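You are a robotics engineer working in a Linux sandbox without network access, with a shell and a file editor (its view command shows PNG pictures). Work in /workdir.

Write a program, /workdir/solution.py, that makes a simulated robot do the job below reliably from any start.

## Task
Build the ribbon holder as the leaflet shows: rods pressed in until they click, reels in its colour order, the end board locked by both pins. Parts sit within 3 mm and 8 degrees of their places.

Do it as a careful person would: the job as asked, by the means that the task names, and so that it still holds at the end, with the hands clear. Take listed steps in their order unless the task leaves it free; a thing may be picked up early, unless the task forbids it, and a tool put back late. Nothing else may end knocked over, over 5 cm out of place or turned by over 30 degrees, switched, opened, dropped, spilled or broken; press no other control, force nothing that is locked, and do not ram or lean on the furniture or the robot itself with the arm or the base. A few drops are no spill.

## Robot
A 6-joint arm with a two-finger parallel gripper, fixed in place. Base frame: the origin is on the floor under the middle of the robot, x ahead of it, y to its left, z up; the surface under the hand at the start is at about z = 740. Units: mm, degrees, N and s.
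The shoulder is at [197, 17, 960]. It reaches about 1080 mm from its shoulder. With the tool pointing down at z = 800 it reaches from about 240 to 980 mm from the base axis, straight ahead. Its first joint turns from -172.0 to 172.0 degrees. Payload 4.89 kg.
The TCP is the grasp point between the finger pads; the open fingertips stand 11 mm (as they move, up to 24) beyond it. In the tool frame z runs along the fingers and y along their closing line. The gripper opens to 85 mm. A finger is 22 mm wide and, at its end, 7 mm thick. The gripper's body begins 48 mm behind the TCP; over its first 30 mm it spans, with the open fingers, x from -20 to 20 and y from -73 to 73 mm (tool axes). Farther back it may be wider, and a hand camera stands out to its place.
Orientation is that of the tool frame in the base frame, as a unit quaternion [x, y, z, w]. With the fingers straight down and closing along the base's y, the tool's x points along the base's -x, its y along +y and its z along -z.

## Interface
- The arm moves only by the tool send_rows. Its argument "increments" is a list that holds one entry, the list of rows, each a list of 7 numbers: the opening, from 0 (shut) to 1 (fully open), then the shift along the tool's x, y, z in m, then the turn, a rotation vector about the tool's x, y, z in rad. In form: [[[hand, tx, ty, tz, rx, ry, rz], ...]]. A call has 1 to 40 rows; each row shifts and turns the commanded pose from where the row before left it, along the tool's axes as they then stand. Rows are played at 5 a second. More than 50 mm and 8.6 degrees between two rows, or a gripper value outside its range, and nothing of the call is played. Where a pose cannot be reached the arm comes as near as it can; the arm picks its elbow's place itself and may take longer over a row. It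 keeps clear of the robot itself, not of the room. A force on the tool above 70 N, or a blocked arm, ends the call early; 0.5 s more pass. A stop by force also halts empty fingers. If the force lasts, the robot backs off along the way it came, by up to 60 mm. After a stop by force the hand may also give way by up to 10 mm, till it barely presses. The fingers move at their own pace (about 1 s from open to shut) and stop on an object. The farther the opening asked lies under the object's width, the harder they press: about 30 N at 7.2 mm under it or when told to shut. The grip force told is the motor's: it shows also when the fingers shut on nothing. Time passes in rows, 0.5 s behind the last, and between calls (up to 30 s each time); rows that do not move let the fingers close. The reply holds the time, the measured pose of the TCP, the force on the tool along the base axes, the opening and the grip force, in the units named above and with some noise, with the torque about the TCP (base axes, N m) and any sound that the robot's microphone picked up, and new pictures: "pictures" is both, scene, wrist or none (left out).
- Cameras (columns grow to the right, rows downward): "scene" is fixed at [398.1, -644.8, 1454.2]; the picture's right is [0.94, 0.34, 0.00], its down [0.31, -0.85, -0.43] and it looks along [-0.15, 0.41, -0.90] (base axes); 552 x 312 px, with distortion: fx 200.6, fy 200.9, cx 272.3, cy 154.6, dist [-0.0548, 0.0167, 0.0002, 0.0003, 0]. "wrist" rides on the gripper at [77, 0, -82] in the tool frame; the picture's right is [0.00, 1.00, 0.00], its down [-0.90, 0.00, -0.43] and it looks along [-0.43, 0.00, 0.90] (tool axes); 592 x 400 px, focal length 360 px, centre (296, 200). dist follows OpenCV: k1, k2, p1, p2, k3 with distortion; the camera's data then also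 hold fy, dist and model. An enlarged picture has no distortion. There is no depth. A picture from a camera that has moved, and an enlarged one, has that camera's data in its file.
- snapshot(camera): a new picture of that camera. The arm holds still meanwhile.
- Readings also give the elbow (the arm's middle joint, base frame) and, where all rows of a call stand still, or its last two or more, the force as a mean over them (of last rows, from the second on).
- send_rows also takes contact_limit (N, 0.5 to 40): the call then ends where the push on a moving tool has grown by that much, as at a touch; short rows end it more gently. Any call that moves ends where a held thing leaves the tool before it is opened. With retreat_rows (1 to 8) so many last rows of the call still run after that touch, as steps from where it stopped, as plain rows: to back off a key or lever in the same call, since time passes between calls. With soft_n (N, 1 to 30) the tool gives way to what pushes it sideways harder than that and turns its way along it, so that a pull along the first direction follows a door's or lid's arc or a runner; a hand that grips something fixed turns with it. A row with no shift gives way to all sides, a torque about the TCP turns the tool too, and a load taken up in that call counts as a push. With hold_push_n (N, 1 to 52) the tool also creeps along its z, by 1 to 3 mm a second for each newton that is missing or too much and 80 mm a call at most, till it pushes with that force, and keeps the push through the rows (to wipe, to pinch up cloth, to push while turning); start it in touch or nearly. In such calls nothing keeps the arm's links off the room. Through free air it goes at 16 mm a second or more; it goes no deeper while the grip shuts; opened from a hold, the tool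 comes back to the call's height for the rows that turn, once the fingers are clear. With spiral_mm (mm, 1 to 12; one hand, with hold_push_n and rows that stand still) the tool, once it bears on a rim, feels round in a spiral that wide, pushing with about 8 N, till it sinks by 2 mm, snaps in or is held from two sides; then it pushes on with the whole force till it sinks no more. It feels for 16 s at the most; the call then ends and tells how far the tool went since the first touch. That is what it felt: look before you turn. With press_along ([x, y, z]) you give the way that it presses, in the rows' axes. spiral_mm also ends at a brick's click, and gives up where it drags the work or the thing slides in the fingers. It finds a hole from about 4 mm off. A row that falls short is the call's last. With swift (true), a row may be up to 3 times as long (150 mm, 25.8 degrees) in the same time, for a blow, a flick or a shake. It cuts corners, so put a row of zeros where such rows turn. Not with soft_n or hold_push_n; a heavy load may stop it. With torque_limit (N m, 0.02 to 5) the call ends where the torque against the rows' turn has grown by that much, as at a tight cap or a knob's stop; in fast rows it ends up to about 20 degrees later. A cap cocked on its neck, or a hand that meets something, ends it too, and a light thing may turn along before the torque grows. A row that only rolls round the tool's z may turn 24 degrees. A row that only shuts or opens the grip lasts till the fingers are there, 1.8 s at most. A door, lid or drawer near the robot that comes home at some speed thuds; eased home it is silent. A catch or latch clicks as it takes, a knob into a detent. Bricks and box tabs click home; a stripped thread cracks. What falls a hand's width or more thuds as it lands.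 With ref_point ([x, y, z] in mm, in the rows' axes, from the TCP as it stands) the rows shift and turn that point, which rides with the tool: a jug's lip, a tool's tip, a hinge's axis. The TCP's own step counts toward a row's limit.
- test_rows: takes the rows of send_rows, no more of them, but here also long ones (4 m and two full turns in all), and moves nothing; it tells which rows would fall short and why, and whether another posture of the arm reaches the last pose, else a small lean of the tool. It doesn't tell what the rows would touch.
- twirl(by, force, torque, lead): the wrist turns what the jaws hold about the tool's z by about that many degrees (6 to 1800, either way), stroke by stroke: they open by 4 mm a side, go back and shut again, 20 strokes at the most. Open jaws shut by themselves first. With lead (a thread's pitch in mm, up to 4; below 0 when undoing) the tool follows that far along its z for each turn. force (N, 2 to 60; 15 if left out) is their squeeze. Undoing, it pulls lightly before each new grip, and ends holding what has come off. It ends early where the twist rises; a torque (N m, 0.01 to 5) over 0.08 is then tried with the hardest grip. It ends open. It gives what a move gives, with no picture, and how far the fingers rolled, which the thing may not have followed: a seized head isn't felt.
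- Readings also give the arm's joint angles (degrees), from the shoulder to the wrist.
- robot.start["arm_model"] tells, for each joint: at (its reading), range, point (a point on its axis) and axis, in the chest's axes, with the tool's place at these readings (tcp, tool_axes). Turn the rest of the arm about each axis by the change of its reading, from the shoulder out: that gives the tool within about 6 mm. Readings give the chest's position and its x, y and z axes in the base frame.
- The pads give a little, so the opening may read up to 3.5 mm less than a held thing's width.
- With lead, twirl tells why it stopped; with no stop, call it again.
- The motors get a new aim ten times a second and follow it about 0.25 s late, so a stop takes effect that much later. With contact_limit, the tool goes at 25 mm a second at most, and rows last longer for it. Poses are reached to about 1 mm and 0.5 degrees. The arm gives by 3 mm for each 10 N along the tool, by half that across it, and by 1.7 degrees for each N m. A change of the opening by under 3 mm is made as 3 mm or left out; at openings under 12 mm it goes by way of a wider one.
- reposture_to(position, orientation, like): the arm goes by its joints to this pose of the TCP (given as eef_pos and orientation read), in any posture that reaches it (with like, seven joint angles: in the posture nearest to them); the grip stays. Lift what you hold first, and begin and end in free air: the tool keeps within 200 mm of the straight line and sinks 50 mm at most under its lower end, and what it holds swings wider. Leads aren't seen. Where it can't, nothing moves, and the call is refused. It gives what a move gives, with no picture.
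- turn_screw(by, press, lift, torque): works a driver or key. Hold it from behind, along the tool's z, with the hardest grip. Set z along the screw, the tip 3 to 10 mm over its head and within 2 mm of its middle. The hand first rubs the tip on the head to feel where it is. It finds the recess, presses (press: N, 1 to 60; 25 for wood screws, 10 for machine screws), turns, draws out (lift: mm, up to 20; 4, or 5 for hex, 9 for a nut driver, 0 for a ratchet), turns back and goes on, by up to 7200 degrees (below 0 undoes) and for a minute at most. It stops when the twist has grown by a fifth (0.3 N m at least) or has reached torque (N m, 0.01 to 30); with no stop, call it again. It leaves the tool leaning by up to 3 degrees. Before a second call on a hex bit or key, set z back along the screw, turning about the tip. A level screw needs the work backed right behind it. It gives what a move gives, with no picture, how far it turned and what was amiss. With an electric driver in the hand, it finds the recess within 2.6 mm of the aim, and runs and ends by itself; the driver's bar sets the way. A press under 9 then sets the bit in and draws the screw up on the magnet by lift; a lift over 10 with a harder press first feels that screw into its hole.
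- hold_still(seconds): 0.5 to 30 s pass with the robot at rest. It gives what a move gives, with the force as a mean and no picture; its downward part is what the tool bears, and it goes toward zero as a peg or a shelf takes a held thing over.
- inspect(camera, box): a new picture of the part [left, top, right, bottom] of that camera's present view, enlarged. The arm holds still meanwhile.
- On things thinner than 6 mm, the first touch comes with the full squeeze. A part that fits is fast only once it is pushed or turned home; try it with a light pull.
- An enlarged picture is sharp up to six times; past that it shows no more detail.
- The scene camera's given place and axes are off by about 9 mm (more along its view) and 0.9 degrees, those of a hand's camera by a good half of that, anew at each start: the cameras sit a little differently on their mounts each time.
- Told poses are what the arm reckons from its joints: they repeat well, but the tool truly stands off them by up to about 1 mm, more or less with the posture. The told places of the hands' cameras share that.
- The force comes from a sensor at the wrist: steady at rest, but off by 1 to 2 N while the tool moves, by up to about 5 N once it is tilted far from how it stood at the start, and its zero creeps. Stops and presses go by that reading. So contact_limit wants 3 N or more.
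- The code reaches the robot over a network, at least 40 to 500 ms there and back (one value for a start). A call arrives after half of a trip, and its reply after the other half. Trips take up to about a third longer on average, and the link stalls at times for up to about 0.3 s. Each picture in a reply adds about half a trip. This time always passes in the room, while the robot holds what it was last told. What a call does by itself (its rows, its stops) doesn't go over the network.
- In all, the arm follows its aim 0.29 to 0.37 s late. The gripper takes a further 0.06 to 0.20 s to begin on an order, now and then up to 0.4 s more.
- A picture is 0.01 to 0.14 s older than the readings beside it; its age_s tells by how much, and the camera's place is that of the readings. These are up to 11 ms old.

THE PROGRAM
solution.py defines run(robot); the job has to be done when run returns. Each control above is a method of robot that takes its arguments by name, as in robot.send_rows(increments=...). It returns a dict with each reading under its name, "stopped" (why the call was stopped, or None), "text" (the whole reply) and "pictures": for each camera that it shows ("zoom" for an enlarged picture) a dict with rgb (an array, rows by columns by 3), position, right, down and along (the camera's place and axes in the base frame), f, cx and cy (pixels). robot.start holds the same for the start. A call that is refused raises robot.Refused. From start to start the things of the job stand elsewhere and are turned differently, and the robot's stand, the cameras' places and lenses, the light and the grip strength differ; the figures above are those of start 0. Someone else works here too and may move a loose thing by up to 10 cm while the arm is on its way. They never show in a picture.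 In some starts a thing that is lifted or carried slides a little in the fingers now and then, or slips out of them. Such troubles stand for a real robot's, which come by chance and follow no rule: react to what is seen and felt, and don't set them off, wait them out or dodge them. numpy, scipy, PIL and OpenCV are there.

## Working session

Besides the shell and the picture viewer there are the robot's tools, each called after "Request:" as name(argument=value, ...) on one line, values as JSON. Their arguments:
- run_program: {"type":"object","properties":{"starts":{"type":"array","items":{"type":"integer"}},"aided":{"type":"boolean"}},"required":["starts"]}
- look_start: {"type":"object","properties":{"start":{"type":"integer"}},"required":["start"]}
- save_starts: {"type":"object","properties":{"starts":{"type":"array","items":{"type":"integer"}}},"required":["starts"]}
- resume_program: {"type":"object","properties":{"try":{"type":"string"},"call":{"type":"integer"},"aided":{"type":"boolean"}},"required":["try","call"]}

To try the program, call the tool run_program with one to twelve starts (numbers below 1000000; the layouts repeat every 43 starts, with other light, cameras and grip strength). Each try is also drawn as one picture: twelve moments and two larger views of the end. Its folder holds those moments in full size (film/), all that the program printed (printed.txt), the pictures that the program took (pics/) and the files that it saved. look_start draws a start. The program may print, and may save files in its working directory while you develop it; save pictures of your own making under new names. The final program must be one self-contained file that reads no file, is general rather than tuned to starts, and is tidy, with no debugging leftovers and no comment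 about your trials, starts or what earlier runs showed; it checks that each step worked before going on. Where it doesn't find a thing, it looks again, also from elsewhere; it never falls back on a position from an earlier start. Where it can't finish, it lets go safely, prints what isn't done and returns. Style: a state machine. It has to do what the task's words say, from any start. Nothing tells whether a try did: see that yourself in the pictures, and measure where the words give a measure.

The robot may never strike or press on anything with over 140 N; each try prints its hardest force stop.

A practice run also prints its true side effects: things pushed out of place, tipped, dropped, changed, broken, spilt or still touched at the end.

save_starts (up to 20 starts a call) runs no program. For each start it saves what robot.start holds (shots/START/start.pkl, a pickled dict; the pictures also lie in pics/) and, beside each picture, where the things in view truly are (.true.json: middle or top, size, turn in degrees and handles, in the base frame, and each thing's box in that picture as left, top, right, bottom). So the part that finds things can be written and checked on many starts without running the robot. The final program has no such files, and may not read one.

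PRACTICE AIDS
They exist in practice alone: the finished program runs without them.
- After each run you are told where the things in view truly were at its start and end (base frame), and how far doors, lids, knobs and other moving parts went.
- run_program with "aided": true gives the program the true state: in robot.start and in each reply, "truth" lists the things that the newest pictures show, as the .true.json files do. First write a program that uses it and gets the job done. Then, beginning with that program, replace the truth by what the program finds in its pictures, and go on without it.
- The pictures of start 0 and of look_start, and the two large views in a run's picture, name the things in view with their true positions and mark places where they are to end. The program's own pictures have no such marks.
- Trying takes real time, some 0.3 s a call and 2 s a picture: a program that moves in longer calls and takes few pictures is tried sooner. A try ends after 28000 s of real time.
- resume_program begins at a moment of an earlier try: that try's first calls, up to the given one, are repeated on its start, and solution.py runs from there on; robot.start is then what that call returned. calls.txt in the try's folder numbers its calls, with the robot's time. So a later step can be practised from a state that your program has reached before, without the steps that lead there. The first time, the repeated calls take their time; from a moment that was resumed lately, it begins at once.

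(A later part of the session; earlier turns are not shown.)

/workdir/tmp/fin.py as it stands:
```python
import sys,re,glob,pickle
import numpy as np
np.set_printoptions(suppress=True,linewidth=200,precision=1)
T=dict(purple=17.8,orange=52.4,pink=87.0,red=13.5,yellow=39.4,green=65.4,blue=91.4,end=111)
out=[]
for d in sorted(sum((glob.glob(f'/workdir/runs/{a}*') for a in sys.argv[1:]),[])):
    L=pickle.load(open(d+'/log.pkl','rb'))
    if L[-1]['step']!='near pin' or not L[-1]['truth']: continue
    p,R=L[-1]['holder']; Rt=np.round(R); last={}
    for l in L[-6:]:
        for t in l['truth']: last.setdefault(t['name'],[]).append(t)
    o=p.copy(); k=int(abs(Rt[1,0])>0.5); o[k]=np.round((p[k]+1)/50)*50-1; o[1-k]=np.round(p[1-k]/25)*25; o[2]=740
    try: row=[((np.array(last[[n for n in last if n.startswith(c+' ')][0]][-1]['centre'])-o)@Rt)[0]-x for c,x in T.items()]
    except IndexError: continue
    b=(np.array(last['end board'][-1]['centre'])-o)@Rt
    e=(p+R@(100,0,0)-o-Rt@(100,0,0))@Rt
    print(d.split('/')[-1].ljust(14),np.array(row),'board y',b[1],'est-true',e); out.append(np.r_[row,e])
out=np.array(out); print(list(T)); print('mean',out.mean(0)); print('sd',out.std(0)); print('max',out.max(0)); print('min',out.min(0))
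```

View /workdir/tmp/leaf43_0.png

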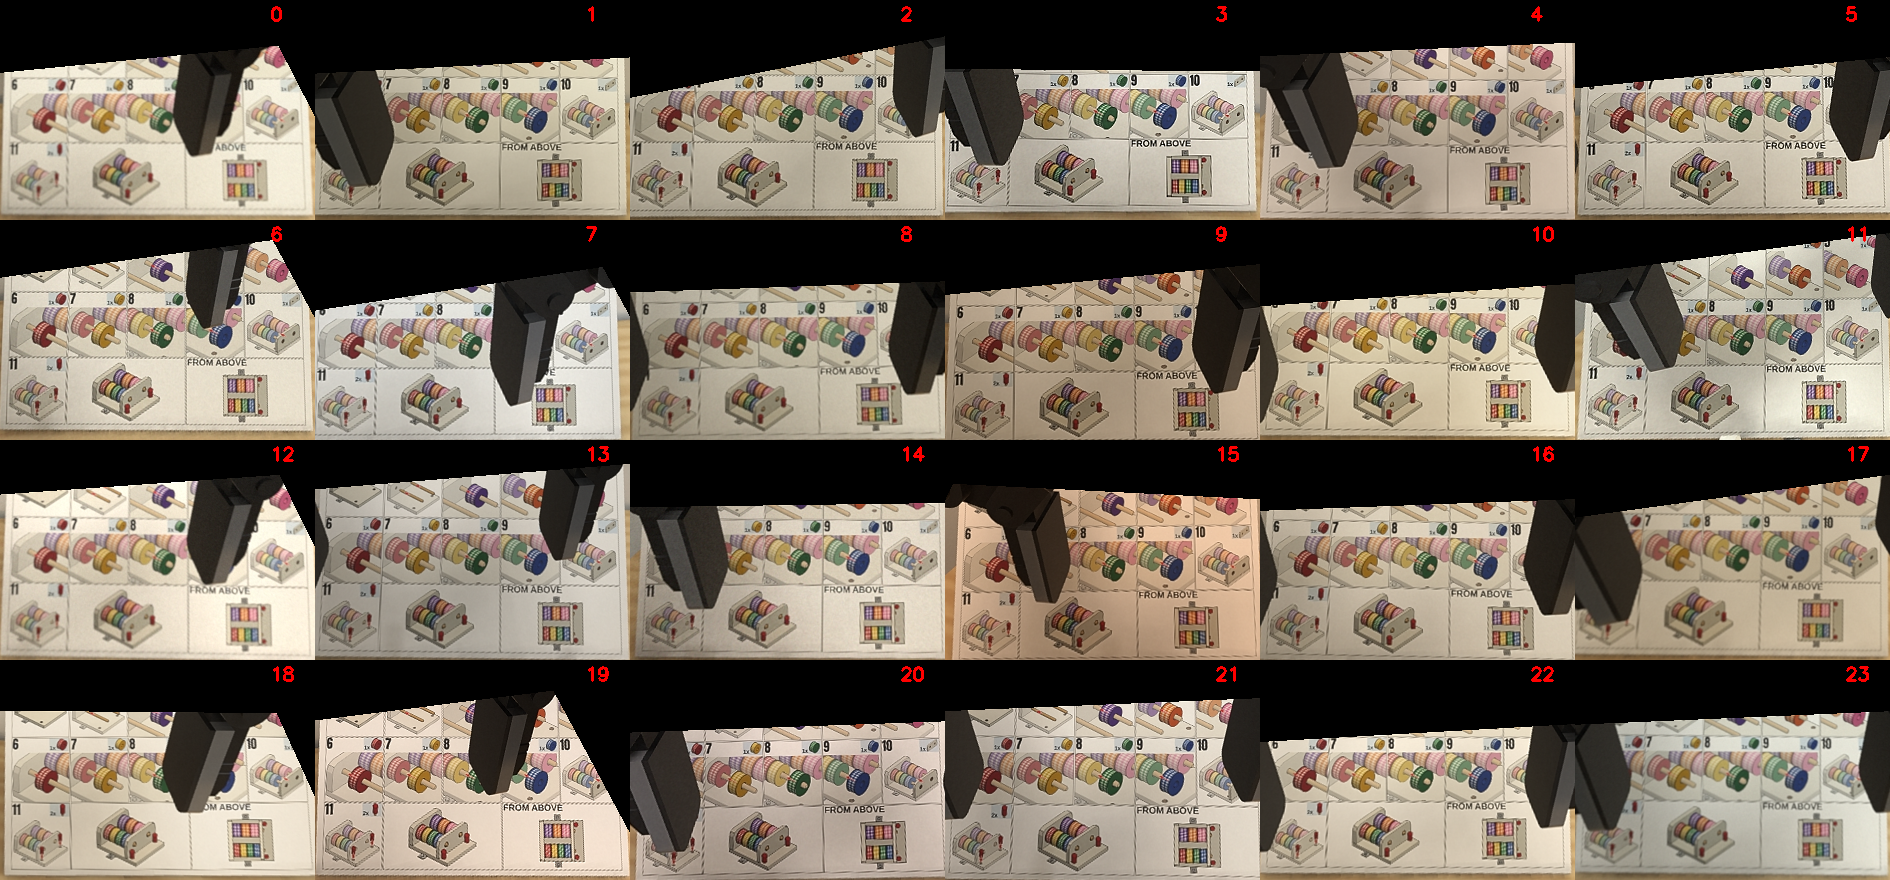

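View /workdir/tmp/leaf43_1.png

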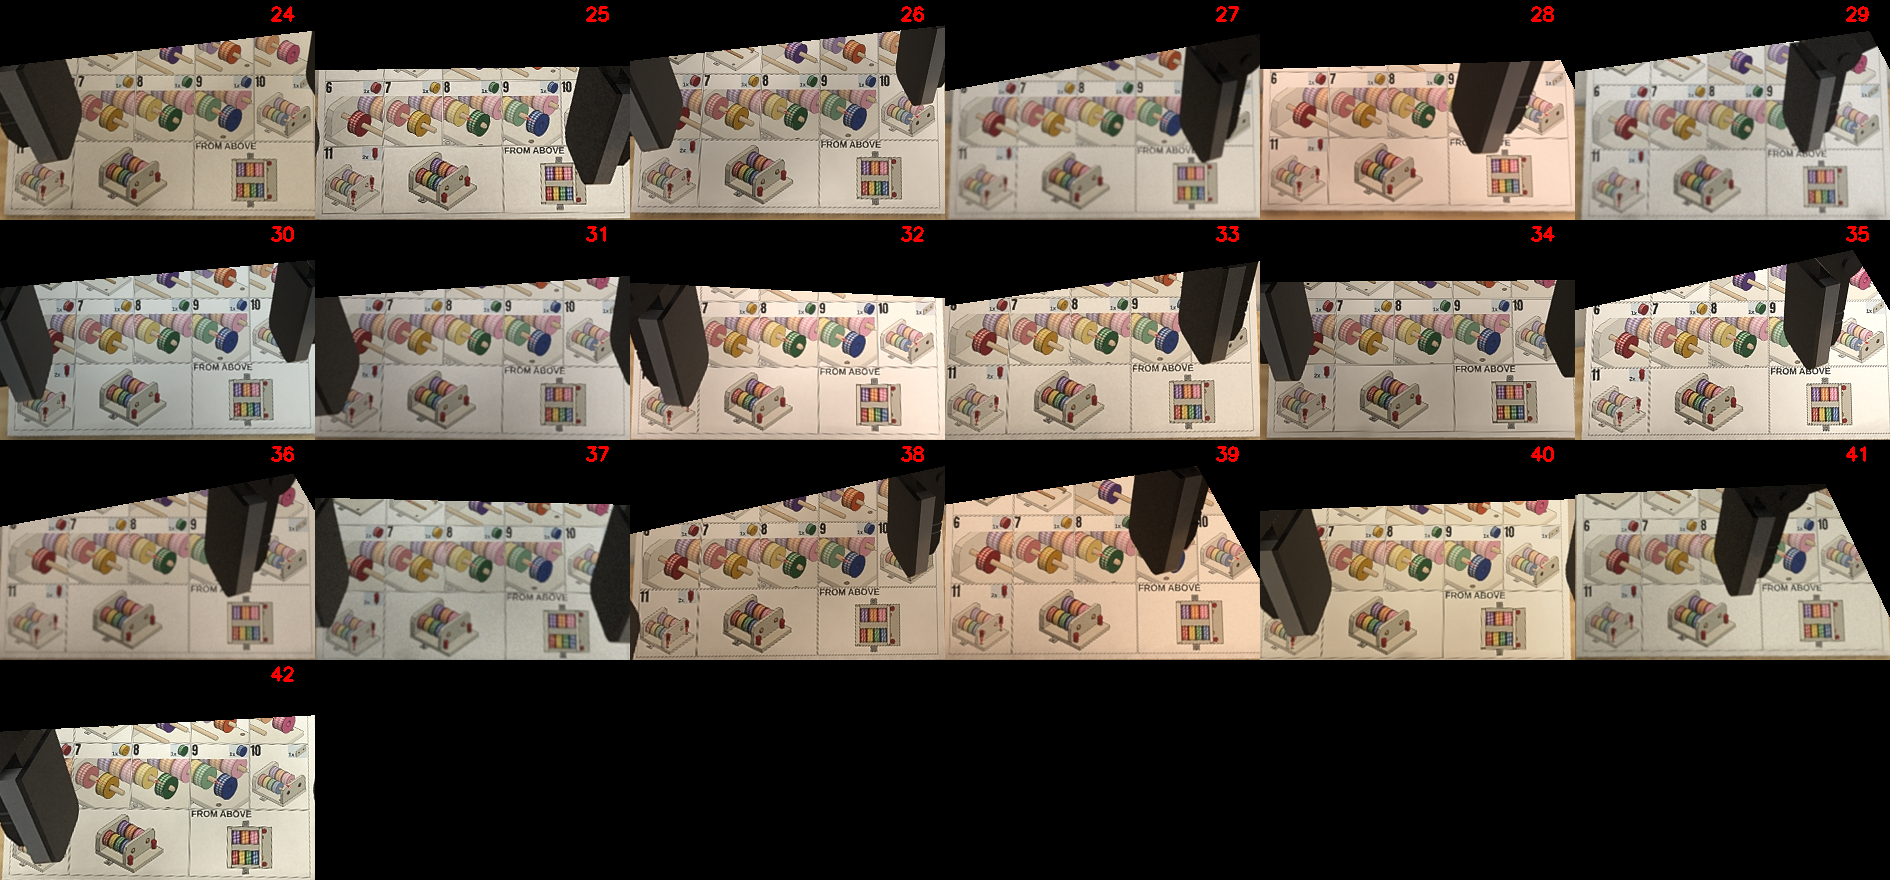

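Request:
run_program(starts=[158,159,160,161,162,163], aided=true)

```text
start 158: the program ran to its end; ended at 485 s after 282 calls; force stops 0; side effects: none; picture: runs/035_start158/film.png
truly, at the start (base frame, mm): locking pin middle [503.0, 311.0, 761.0], turned 130.0 degrees; locking pin middle [547.0, 197.0, 761.0], turned -168.0 degrees; end board middle [321.0, 84.0, 791.0], turned -88.0 degrees; red ribbon reel middle [457.0, 695.0, 776.0], turned 164.0 degrees; yellow ribbon reel middle [355.0, 607.0, 776.0], turned 164.0 degrees; green ribbon reel middle [466.0, 754.0, 776.0], turned 164.0 degrees; blue ribbon reel middle [366.0, 678.0, 776.0], turned 164.0 degrees; purple ribbon reel middle [439.0, 574.0, 776.0], turned 164.0 degrees; orange ribbon reel middle [376.0, 750.0, 776.0], turned 164.0 degrees; pink ribbon reel middle [448.0, 636.0, 776.0], turned 164.0 degrees; holder rod middle [262.0, 180.0, 771.0], turned 91.0 degrees; holder rod middle [314.0, 182.0, 771.0], turned 91.0 degrees; ribbon holder leaflet middle [700.0, 369.0, 873.0], turned -96.0 degrees; rod rest middle [317.0, 156.0, 755.0], turned -88.0 degrees
truly, at the end (base frame, mm): locking pin middle [487.0, 372.0, 764.0], turned 130.0 degrees; locking pin middle [363.0, 372.0, 764.0], turned -168.0 degrees; end board middle [425.0, 389.0, 790.0], turned -90.0 degrees; red ribbon reel middle [387.0, 486.0, 791.0], turned 1.0 degrees; yellow ribbon reel middle [387.0, 461.0, 791.0], turned 8.0 degrees; green ribbon reel middle [387.0, 434.0, 791.0], turned 9.0 degrees; blue ribbon reel middle [387.0, 409.0, 791.0], turned 9.0 degrees; purple ribbon reel middle [463.0, 482.0, 791.0], turned 179.0 degrees; orange ribbon reel middle [463.0, 447.0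, 791.0], turned 179.0 degrees; pink ribbon reel middle [463.0, 413.0, 791.0], turned 6.0 degrees; holder rod middle [387.0, 443.0, 792.0], turned 7.0 degrees; holder rod middle [463.0, 443.0, 792.0], turned 1.0 degrees; rod rest middle [317.0, 156.0, 755.0], turned -88.0 degrees; ribbon holder leaflet middle [700.0, 369.0, 873.0], turned -96.0 degrees; reel cradle middle [409.0, 672.0, 748.0], turned -99.0 degrees
The ribbon holder is built.

start 159: the program ran to its end; ended at 584 s after 338 calls; force stops 0; side effects: none; picture: runs/035_start159/film.png
truly, at the start (base frame, mm): locking pin middle [227.0, -561.0, 761.0], turned -86.0 degrees; locking pin middle [63.0, -653.0, 761.0], turned 71.0 degrees; end board middle [-2.0, -432.0, 791.0], turned 175.0 degrees; red ribbon reel middle [663.0, -522.0, 776.0], turned 68.0 degrees; yellow ribbon reel middle [587.0, -411.0, 776.0], turned 68.0 degrees; green ribbon reel middle [721.0, -537.0, 776.0], turned 68.0 degrees; blue ribbon reel middle [657.0, -429.0, 776.0], turned 68.0 degrees; purple ribbon reel middle [545.0, -491.0, 776.0], turned 68.0 degrees; orange ribbon reel middle [726.0, -447.0, 776.0], turned 68.0 degrees; pink ribbon reel middle [606.0, -507.0, 776.0], turned 68.0 degrees; holder rod middle [101.0, -387.0, 771.0], turned -7.0 degrees; holder rod middle [97.0, -439.0, 771.0], turned -7.0 degrees; ribbon holder leaflet middle [404.0, -749.0, 873.0], turned -180.0 degrees; rod rest middle [70.0, -438.0, 755.0], turned 175.0 degrees
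truly, at the end (base frame, mm): locking pin middle [322.0, -537.0, 764.0], turned -86.0 degrees; locking pin middle [322.0, -413.0, 764.0], turned 70.0 degrees; end board middle [338.0, -474.0, 790.0], turned -180.0 degrees; red ribbon reel middle [436.0, -437.0, 791.0], turned -90.0 degrees; yellow ribbon reel middle [408.0, -437.0, 791.0], turned 88.0 degrees; green ribbon reel middle [383.0, -437.0, 791.0], turned -90.0 degrees; blue ribbon reel middle [357.0, -437.0, 791.0], turned 90.0 degrees; purple ribbon reel middle [432.0, -513.0, 791.0], turned 86.0 degrees; orange ribbon reel middle [396.0, -513.0, 791.0], turned -88.0 degrees; pink ribbon reel middle [362.0, -513.0, 791.0], turned 89.0 degrees; holder rod middle [393.0, -437.0, 792.0], turned -88.0 degrees; holder rod middle [393.0, -513.0, 792.0], turned -88.0 degrees; rod rest middle [70.0, -439.0, 755.0], turned 175.0 degrees; ribbon holder leaflet middle [404.0, -749.0, 873.0], turned -180.0 degrees; reel cradle middle [645.0, -472.0, 748.0], turned 165.0 degrees
The ribbon holder is built.

start 160: the program ran to its end; ended at 519 s after 299 calls; force stops 0; side effects: none; picture: runs/035_start160/film.png
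truly, at the start (base frame, mm): locking pin middle [299.0, -457.0, 761.0], turned 93.0 degrees; locking pin middle [189.0, -601.0, 761.0], turned -87.0 degrees; end board middle [78.0, -420.0, 791.0], turned -169.0 degrees; red ribbon reel middle [756.0, -523.0, 776.0], turned 71.0 degrees; yellow ribbon reel middle [673.0, -417.0, 776.0], turned 71.0 degrees; green ribbon reel middle [815.0, -535.0, 776.0], turned 71.0 degrees; blue ribbon reel middle [744.0, -431.0, 776.0], turned 71.0 degrees; purple ribbon reel middle [636.0, -499.0, 776.0], turned 71.0 degrees; orange ribbon reel middle [814.0, -445.0, 776.0], turned 71.0 degrees; pink ribbon reel middle [698.0, -511.0, 776.0], turned 71.0 degrees; holder rod middle [165.0, -348.0, 771.0], turned 9.0 degrees; holder rod middle [174.0, -400.0, 771.0], turned 9.0 degrees; rod rest middle [149.0, -406.0, 755.0], turned -169.0 degrees
truly, at the end (base frame, mm): locking pin middle [422.0, -537.0, 764.0], turned 93.0 degrees; locking pin middle [422.0, -413.0, 764.0], turned -87.0 degrees; end board middle [438.0, -475.0, 790.0], turned -180.0 degrees; red ribbon reel middle [536.0, -437.0, 791.0], turned -89.0 degrees; yellow ribbon reel middle [510.0, -437.0, 791.0], turned -89.0 degrees; green ribbon reel middle [483.0, -437.0, 791.0], turned -89.0 degrees; blue ribbon reel middle [457.0, -437.0, 791.0], turned -89.0 degrees; purple ribbon reel middle [532.0, -513.0, 791.0], turned 90.0 degrees; orange ribbon reel middle [497.0, -513.0, 791.0], turned -75.0 degrees; pink ribbon reel middle [462.0, -513.0, 791.0], turned 90.0 degrees; holder rod middle [493.0, -437.0, 792.0], turned -89.0 degrees; holder rod middle [493.0, -513.0, 792.0], turned -87.0 degrees; rod rest middle [149.0, -406.0, 755.0], turned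 -169.0 degrees; reel cradle middle [735.0, -474.0, 748.0], turned 169.0 degrees; ribbon holder leaflet middle [543.0, -764.0, 873.0], turned -179.0 degrees
The ribbon holder is built.

start 161: the program ran to its end; ended at 699 s after 380 calls; force stops 0; side effects: none; picture: runs/035_start161/film.png
truly, at the start (base frame, mm): locking pin middle [285.0, -574.0, 761.0], turned 20.0 degrees; locking pin middle [104.0, -614.0, 766.0], turned -179.0 degrees; end board middle [19.0, -557.0, 791.0], turned -179.0 degrees; red ribbon reel middle [723.0, -456.0, 776.0], turned 76.0 degrees; yellow ribbon reel middle [631.0, -357.0, 776.0], turned 76.0 degrees; green ribbon reel middle [782.0, -463.0, 776.0], turned 76.0 degrees; blue ribbon reel middle [703.0, -365.0, 776.0], turned 76.0 degrees; purple ribbon reel middle [602.0, -442.0, 776.0], turned 76.0 degrees; orange ribbon reel middle [774.0, -373.0, 776.0], turned 76.0 degrees; pink ribbon reel middle [664.0, -449.0, 776.0], turned 76.0 degrees; holder rod middle [117.0, -502.0, 771.0], turned -1.0 degrees; holder rod middle [118.0, -554.0, 771.0], turned -1.0 degrees
truly, at the end (base frame, mm): locking pin middle [372.0, -587.0, 764.0], turned 21.0 degrees; locking pin middle [372.0, -463.0, 764.0], turned -180.0 degrees; end board middle [389.0, -525.0, 790.0], turned -180.0 degrees; red ribbon reel middle [486.0, -487.0, 791.0], turned -90.0 degrees; yellow ribbon reel middle [461.0, -487.0, 791.0], turned 82.0 degrees; green ribbon reel middle [435.0, -487.0, 791.0], turned -88.0 degrees; blue ribbon reel middle [410.0, -487.0, 791.0], turned 74.0 degrees; purple ribbon reel middle [482.0, -563.0, 791.0], turned 64.0 degrees; orange ribbon reel middle [447.0, -563.0, 791.0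], turned 89.0 degrees; pink ribbon reel middle [412.0, -563.0, 791.0], turned -84.0 degrees; holder rod middle [443.0, -487.0, 792.0], turned 83.0 degrees; holder rod middle [443.0, -563.0, 792.0], turned -84.0 degrees; rod rest middle [91.0, -556.0, 755.0], turned -179.0 degrees; reel cradle middle [698.0, -409.0, 748.0], turned 174.0 degrees; ribbon holder leaflet middle [524.0, -818.0, 873.0], turned -165.0 degrees
The ribbon holder is built.

start 162: the program ran to its end; ended at 571 s after 272 calls; force stops 0; side effects: none; picture: runs/035_start162/film.png
truly, at the start (base frame, mm): locking pin middle [165.0, -532.0, 766.0], turned -179.0 degrees; locking pin middle [122.0, -617.0, 761.0], turned 107.0 degrees; end board middle [30.0, -477.0, 791.0], turned -179.0 degrees; red ribbon reel middle [707.0, -481.0, 776.0], turned 89.0 degrees; yellow ribbon reel middle [596.0, -406.0, 776.0], turned 89.0 degrees; green ribbon reel middle [767.0, -474.0, 776.0], turned 89.0 degrees; blue ribbon reel middle [667.0, -397.0, 776.0], turned 89.0 degrees; purple ribbon reel middle [586.0, -495.0, 776.0], turned 89.0 degrees; orange ribbon reel middle [739.0, -389.0, 776.0], turned 89.0 degrees; pink ribbon reel middle [649.0, -488.0, 776.0], turned 89.0 degrees; holder rod middle [127.0, -421.0, 771.0], turned 0.0 degrees; holder rod middle [128.0, -473.0, 771.0], turned 0.0 degrees; rod rest middle [102.0, -475.0, 755.0], turned -179.0 degrees; pom-pom packet middle [-205.0, -445.0, 749.0], turned -102.0 degrees
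truly, at the end (base frame, mm): locking pin middle [322.0, -463.0, 764.0], turned -178.0 degrees; locking pin middle [322.0, -587.0, 764.0], turned 108.0 degrees; end board middle [339.0, -525.0, 790.0], turned 0.0 degrees; red ribbon reel middle [436.0, -487.0, 791.0], turned -90.0 degrees; yellow ribbon reel middle [410.0, -487.0, 791.0], turned -88.0 degrees; green ribbon reel middle [384.0, -487.0, 791.0], turned -90.0 degrees; blue ribbon reel middle [357.0, -487.0, 791.0], turned -83.0 degrees; purple ribbon reel middle [432.0, -563.0, 791.0], turned 80.0 degrees; orange ribbon reel middle [397.0, -563.0, 791.0], turned 79.0 degrees; pink ribbon reel middle [362.0, -563.0, 791.0], turned 79.0 degrees; holder rod middle [393.0, -487.0, 792.0], turned -83.0 degrees; holder rod middle [393.0, -563.0, 792.0], turned 74.0 degrees; rod rest middle [102.0, -475.0, 755.0], turned -179.0 degrees; ribbon holder leaflet middle [354.0, -817.0, 873.0], turned 174.0 degrees; reel cradle middle [673.0, -441.0, 748.0], turned -173.0 degrees
The ribbon holder is built.

start 163: the program ran to its end; ended at 532 s after 279 calls; force stops 0; side effects: none; picture: runs/035_start163/film.png
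truly, at the start (base frame, mm): locking pin middle [344.0, -404.0, 761.0], turned -6.0 degrees; locking pin middle [182.0, -535.0, 766.0], turned 165.0 degrees; end board middle [116.0, -457.0, 791.0], turned 165.0 degrees; red ribbon reel middle [844.0, -426.0, 776.0], turned 80.0 degrees; yellow ribbon reel middle [746.0, -333.0, 776.0], turned 80.0 degrees; green ribbon reel middle [904.0, -428.0, 776.0], turned 80.0 degrees; blue ribbon reel middle [818.0, -337.0, 776.0], turned 80.0 degrees; purple ribbon reel middle [723.0, -420.0, 776.0], turned 80.0 degrees; orange ribbon reel middle [890.0, -340.0, 776.0], turned 80.0 degrees; pink ribbon reel middle [785.0, -423.0, 776.0], turned 80.0 degrees; holder rod middle [225.0, -431.0, 771.0], turned -16.0 degrees; holder rod middle [211.0, -481.0, 771.0], turned -16.0 degrees
truly, at the end (base frame, mm): locking pin middle [472.0, -413.0, 765.0], turned -5.0 degrees; locking pin middle [472.0, -537.0, 764.0], turned 164.0 degrees; end board middle [487.0, -474.0, 790.0], turned 1.0 degrees; red ribbon reel middle [585.0, -437.0, 791.0], turned -89.0 degrees; yellow ribbon reel middle [559.0, -437.0, 791.0], turned -90.0 degrees; green ribbon reel middle [533.0, -437.0, 791.0], turned -90.0 degrees; blue ribbon reel middle [507.0, -437.0, 791.0], turned -89.0 degrees; purple ribbon reel middle [582.0, -513.0, 791.0], turned -87.0 degrees; orange ribbon reel middle [546.0, -513.0, 791.0], turned -87.0 degrees; pink ribbon reel middle [512.0, -513.0, 791.0], turned -87.0 degrees; holder rod middle [543.0, -437.0, 792.0], turned -89.0 degrees; holder rod middle [543.0, -513.0, 792.0], turned -87.0 degrees; rod rest middle [185.0, -476.0, 755.0], turned 165.0 degrees; ribbon holder leaflet middle [558.0, -763.0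, 873.0], turned -171.0 degrees; reel cradle middle [816.0, -381.0, 748.0], turned 177.0 degrees
The ribbon holder is built.
```

```bash
cd /workdir; python3 tmp/fin.py 035; python3 odd.py 035 | cut -c1-200;  for s in 158 159 160 161 162 163; do echo == $s; sed -n '/locate far pin/,$p' runs/035_start$s/trace.txt | grep -e "lim 8" -e proud -e bias -e back_off | sed -e 's/stopped in row.*//' -e 's/rows.*off /off /' | cut -c1-110; done
```

```text
035_start158   [-0.8 -0.4 -1.  -0.5 -1.4 -0.4 -1.4 -1. ] board y 0.0 est-true [ 0.6 -0.2 -0.9]
035_start159   [-0.8  0.6  0.  -0.5  1.6  0.6  0.6  0. ] board y -1.0 est-true [0.7 1.1 0.4]
035_start160   [-0.8 -0.4  0.  -0.5 -0.4  0.6  0.6  0. ] board y 0.0 est-true [ 0.4  0.3 -0.4]
035_start161   [-0.8 -0.4  0.  -0.5 -1.4 -1.4 -2.4 -1. ] board y 0.0 est-true [-0.3  0.1  0.3]
035_start162   [-0.8 -0.4  0.  -0.5 -0.4 -0.4  0.6 -1. ] board y 0.0 est-true [-0.4  0.2  0.2]
035_start163   [-0.8  0.6  0.   0.5  0.6  0.6  0.6  1. ] board y -1.0 est-true [-0.1  0.8  0.1]
['purple', 'orange', 'pink', 'red', 'yellow', 'green', 'blue', 'end']
mean [-0.8 -0.1 -0.2 -0.3 -0.2 -0.1 -0.2 -0.3  0.1  0.4 -0.1]
sd [0.  0.5 0.4 0.4 1.1 0.7 1.2 0.7 0.5 0.4 0.5]
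max [-0.8  0.6  0.   0.5  1.6  0.6  0.6  1.   0.7  1.1  0.4]
min [-0.8 -0.4 -1.  -0.5 -1.4 -1.4 -2.4 -1.  -0.4 -0.2 -0.9]
== 035_start158 cpu 23.79788 [484s c282] report 
   [388s c230] carry far pin | NOTE bias ('far pin', 1) [ 0.6 -1.2  0. ]
   [423s c249] carry near pin | NOTE bias ('near pin', 1) [-0.9  1.2  0. ]
   [447s c263] back_off near pin
== 035_start159 cpu 32.80171 [584s c338] report 
   [17s c14] survey  | discover reel pink None
   [181s c118] search pink reel
   [181s c118] search pink reel | discover reel pink (array([-157.1,   34.9,   36. ]), 3, array([ 55.4, -14.6,   0.4])) true-est [-0.2 -0.5 -0.7] tilt 90
   [276s c169] carry yellow reel | EXC Slipped stopped in row 20: the held thing left the tool; the commanded pose is now the measured one
   [281s c171] after_slip yellow reel
   [287s c173] search yellow reel
   [287s c173] search yellow reel | discover reel yellow (array([216. , -28.5,  12.7]), 3, array([-0.1,  0.1, 57.3])) true-est [-1.1 -2.1 -0.9] tilt 180
   [390s c225] carry blue reel | EXC Slipped stopped in row 9: the held thing left the tool; the commanded pose is now the measured one
   [393s c227] after_slip blue reel
   [398s c229] search blue reel
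   [398s c229] search blue reel | discover reel blue (array([-75.7, -74.4,  20.7]), 3, array([ 11.3, -14.9,  54.2])) true-est [-1.  -0.3  1. ] tilt 158
   [508s c303] carry far pin | NOTE bias ('far pin', 1) [1.5 1.1 0. ]
   [559s c328] carry near pin | NOTE bias ('near pin', 1) [1.9 0.5 0. ]
== 035_start160 cpu 24.92458 [519s c299] report 
   [216s c133] carry red reel | measure 0.63 shift [-0.5 -0.2 -0.2] turn [ 0.1 -3.5  0.2] holder [-0.8  0.2  0.3] w 53.5 true-est [ 0.5 -0.2 -0.3] tilt 95
   [416s c247] carry far pin | NOTE bias ('far pin', 1) [-1.6 -0.4  0. ]
   [454s c266] carry near pin | NOTE bias ('near pin', 1) [1.  1.2 0. ]
   [479s c280] back_off near pin
== 035_start161 cpu 32.72602 [699s c380] report 
   [114s c70] carry purple reel | measure 0.64 shift [ 1.9 -0.5 -3. ] turn [0.2 9.9 0.2] holder [-0.4 -0.   0.6] w 53.7 true-est [-1.7 -0.9 -2.9] tilt 91
   [129s c78] back_off purple reel
   [131s c79] carry purple reel | measure 0.6 shift [-0.3 -0.1 -0.1] turn [ 0.2 -0.   0. ] holder [-0.5  0.   0.2] w 53.7 true-est [-2.8 -1.1 -1.4] tilt 100
   [143s c87] back_off purple reel
   [155s c94] back_off purple reel
   [157s c95] put_down purple reel
   [157s c95] put_down purple reel | measure 0.64 shift [ 0.2  0.2 -0.4] turn [ 0.1 -0.2  0.1] holder [-0.  0. -0.] w 53.7 true-est [-1.7 -2.8 -1.9] tilt 101
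   [173s c104] locate purple reel | confirm False reel [-130.    60.1   27. ] moved [0. 0.] axis [40.9 40.1 -0.1] true-est [-5.7 -6.1 -0.9] tilt 90
   [177s c106] search purple reel
   [177s c106] search purple reel | discover reel purple (array([-135.4,   53.2,   26.7]), 3, array([-40.3, -40.7,   0.3])) true-est [-0.3  0.8 -0.6] tilt 90
   [390s c219] carry green reel | measure 0.65 shift [ 0.9 -0.5 -3.7] turn [ 0.1 10.9  0.2] holder [-1.1  0.   0. ] w 53.7 true-est [-1.7  0.6 -2.8] tilt 90
   [406s c227] back_off green reel
   [422s c238] back_off green reel
   [423s c239] carry green reel | measure 0.7 shift [ 0.1 -0.3 -0. ] turn [-0.2  0.3 -0.1] holder [-1.1  0.   0. ] w 53.7 true-est [-2.8 -0.  -2.3] tilt 101
   [433s c245] back_off green reel
   [434s c246] put_down green reel
   [434s c246] put_down green reel | measure 0.68 shift [ 0.3  0.3 -0.6] turn [0.1 0.1 0.2] holder [-0.  0. -0.] w 53.7 true-est [-3.4  0.1 -2.6] tilt 100
   [452s c255] locate green reel | confirm False reel [-280.    80.1   27. ] moved [0. 0.] axis [57.3 -0.5  0.1] true-est [-7.7 -0.1 -1.3] tilt 90
   [455s c257] search green reel
   [455s c257] search green reel | discover reel green (array([-288.4,   79.8,   26.3]), 3, array([-57.3,  -0.3,  -0. ])) true-est [ 0.6  0.2 -0.5] tilt 90
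   [619s c341] carry far pin | NOTE bias ('far pin', 1) [-1.6  0.6  0. ]
   [619s c341] carry far pin | measure 0.47 shift [ 0.8 -0.1 -1. ] turn [0.  0.4 0.1] holder [ 0.1 -0.5 -0. ] w 17.6 true-est [ 0.3  0.7 -0.8] tilt 1
   [657s c360] carry near pin | NOTE bias ('near pin', 1) [0.9 1.2 0. ]
== 035_start162 cpu 22.71471 [571s c272] report 
   [484s c235] carry far pin | NOTE bias ('far pin', 1) [-0.2 -1.8  0. ]
   [542s c260] carry near pin | NOTE bias ('near pin', 1) [-0.4 -1.4  0. ]
== 035_start163 cpu 28.93386 [532s c279] report 
   [108s c64] locate purple reel | confirm False reel [-132.6  -51.2   29. ] moved [0. 0.] axis [57.3 -2.   0.4] true-est [ 8.  -1.6  6.7] tilt 90
   [111s c66] search purple reel
   [111s c66] search purple reel | discover reel purple (array([-124.6,  -51.5,   35.6]), 3, array([-57.2,   2.8,  -0.5])) true-est [-0.  -1.3  0. ] tilt 90
   [314s c169] locate green reel | confirm False reel [-302.5  -44.2   16.7] moved [0. 0.] axis [-0.3  0.6 57.3] true-est [-3.   1.5 18.3] tilt 90
   [317s c171] search green reel
   [317s c171] search green reel | discover reel green (array([-306.3,  -41.3,   34.5]), 3, array([-57.2,   3.2,  -0.4])) true-est [ 0.8 -1.4  0.5] tilt 90
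   [465s c248] carry far pin | NOTE bias ('far pin', 1) [ 1.2 -1.5  0. ]
   [505s c267] carry near pin | NOTE bias ('near pin', 1) [ 1.2 -1.1  0. ]
== 158
   NOTE bias ('far pin', 1) [ 0.6 -1.2  0. ]
     off [ 0.3 -0.3  1.4] F [-1.8  2.4 -0.5] w 17.7 
     proud -2.0 true-est [-0.7  0.2  0.6] tilt 0
   NOTE bias ('near pin', 1) [-0.9  1.2  0. ]
     off [-1.2  1.2 10.6] F [ 1.7 -0.3 -0. ] w 17.7 
     off [-0.5  0.8  9.6] F [ 1.6  0.  -0.2] w 17.7 
     off [-2.2  1.  10.9] F [ 3.7 -1.   0.5] w 17.7 
     off [-1.7  2.4 11.2] F [ 0.7  0.3 -0.4] w 17.7 
     off [-1.3 -0.1  9.7] F [ 1.6  0.  -0.2] w 17.7 
[447s c263] back_off near pin
     off [-1.5  0.7 10.1] F [ 1.5 -0.4  0.2] w 17.7 
     off [-0.1  0.1  8.4] F [ 2.3 -1.8 -1.9] w 17.7 
     off [-1.8  0.9 10.2] F [ 1.2 -0.2  0.1] w 17.7 
     off [-1.2  2.2 11. ] F [ 0.9  0.3 -0.1] w 17.7 
     off [-0.5 -0.1  0.1] F [ 1.2 -0.2  0.4] w 17.7 
     proud -2.5 true-est [-0.4  0.2  0.1] tilt 0
== 159
   NOTE bias ('far pin', 1) [1.5 1.1 0. ]
     off [1.1 0.9 8.8] F [ 0.3 -3.5 -0.3] w 17.7 
     off [ 2.4  1.7 10.3] F [ 0.5 -1.3  0. ] w 17.7 
     off [0.5 1.1 8.9] F [ 0.5 -2.7 -1.2] w 17.7 
     off [ 1.5  2.6 10.4] F [ 0.5 -1.1 -0.6] w 17.7 
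     off [ 0.5 -0.1 -0.6] F [-0.  -1.4  0.3] w 17.7 
     proud -2.6 true-est [ 0.1 -1.4 -0.9] tilt 0
   NOTE bias ('near pin', 1) [1.9 0.5 0. ]
     off [ 0.5  0.2 -0.2] F [-0.1 -1.4  0.7] w 17.7 
     proud -0.1 true-est [-1.5 -1.4 -0.7] tilt 0
== 160
   NOTE bias ('far pin', 1) [-1.6 -0.4  0. ]
     off [-0.4 -0.4  1.1] F [-1.   0.4  0.7] w 17.6 
     proud -1.1 true-est [-0.5 -0.4  0.2] tilt 0
   NOTE bias ('near pin', 1) [1.  1.2 0. ]
     off [ 0.5  0.9 10.3] F [-0.6 -0.9  0.9] w 17.6 
     off [ 2.7  1.3 11.3] F [-0.   1.2  0.1] w 17.6 
     off [ 0.3  1.1 10.2] F [-0.1 -0.7 -0.1] w 17.6 
     off [ 1.5  2.8 11.4] F [-0.5 -0.5  0.1] w 17.6 
     off [0.9 0.4 9.9] F [-0.6 -1.2  0.2] w 17.6 
[479s c280] back_off near pin
     off [0.4 0.6 9. ] F [-0.8 -0.2 -0.6] w 17.6 
     off [ 1.   1.7 10.6] F [-0.7  0.4  0.5] w 17.6 
     off [-0.7  1.3 10. ] F [-0.1 -0.4  0.1] w 17.6 
     off [ 0.4  2.6 11.2] F [-0.2 -0.   0.9] w 17.6 
     off [0.1 0.3 0.3] F [-0.3 -0.3  0.7] w 17.6 
     proud -1.8 true-est [-0.3 -0.4 -0.3] tilt 0
== 161
   NOTE bias ('far pin', 1) [-1.6  0.6  0. ]
     off [-0.3  0.   0.7] F [ 1.  -0.7  1.5] w 17.6 
     proud -1.3 true-est [ 0.3  0.  -1. ] tilt 0
   NOTE bias ('near pin', 1) [0.9 1.2 0. ]
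     off [1.5 1.4 9.8] F [ 0.8 -0.7  1.5] w 17.3 
     off [1.6 0.8 9. ] F [-0.7 -0.8  1.1] w 17.3 
     off [0.3 0.7 8.3] F [ 0.1 -0.7  0.8] w 17.3 
     off [ 1.6  2.8 10.4] F [ 0.8 -0.5  1. ] w 17.3 
     off [ 0.8  0.1 -0.1] F [ 0.1 -0.8  0.4] w 17.3 
     proud -1.5 true-est [ 0.3  0.  -0.5] tilt 0
== 162
   NOTE bias ('far pin', 1) [-0.2 -1.8  0. ]
     off [ 0.1 -0.3  8. ] F [ 0.3  1.  -0.5] w 17.7 
     off [ 0.2 -0.3  6.9] F [-0.9  1.8 -3.1] w 17.7 
     off [-0.5 -1.1  9.2] F [ 2.3 -0.6 -1.1] w 17.7 
     off [ 0.7 -0.2 -0.3] F [-0.6  0.1 -0. ] w 17.7 
     proud -2.4 true-est [ 0.9 -0.4 -0.9] tilt 0
   NOTE bias ('near pin', 1) [-0.4 -1.4  0. ]
     off [-0.4 -0.3  1.1] F [-0.4 -1.  -0.8] w 17.7 
     proud -0.2 true-est [-0.2 -0.4 -0.4] tilt 0
== 163
   NOTE bias ('far pin', 1) [ 1.2 -1.5  0. ]
     off [ 1.  -0.3 -0.2] F [-0.4  0.9  1.5] w 17.7 
     proud -1.8 true-est [ 0.8 -1.  -1. ] tilt 0
   NOTE bias ('near pin', 1) [ 1.2 -1.1  0. ]
     off [ 0.6 -0.1  0.4] F [-0.1 -0.1  2.2] w 17.7 
     proud 0.3 true-est [-0.7 -1.   0.9] tilt 0
```

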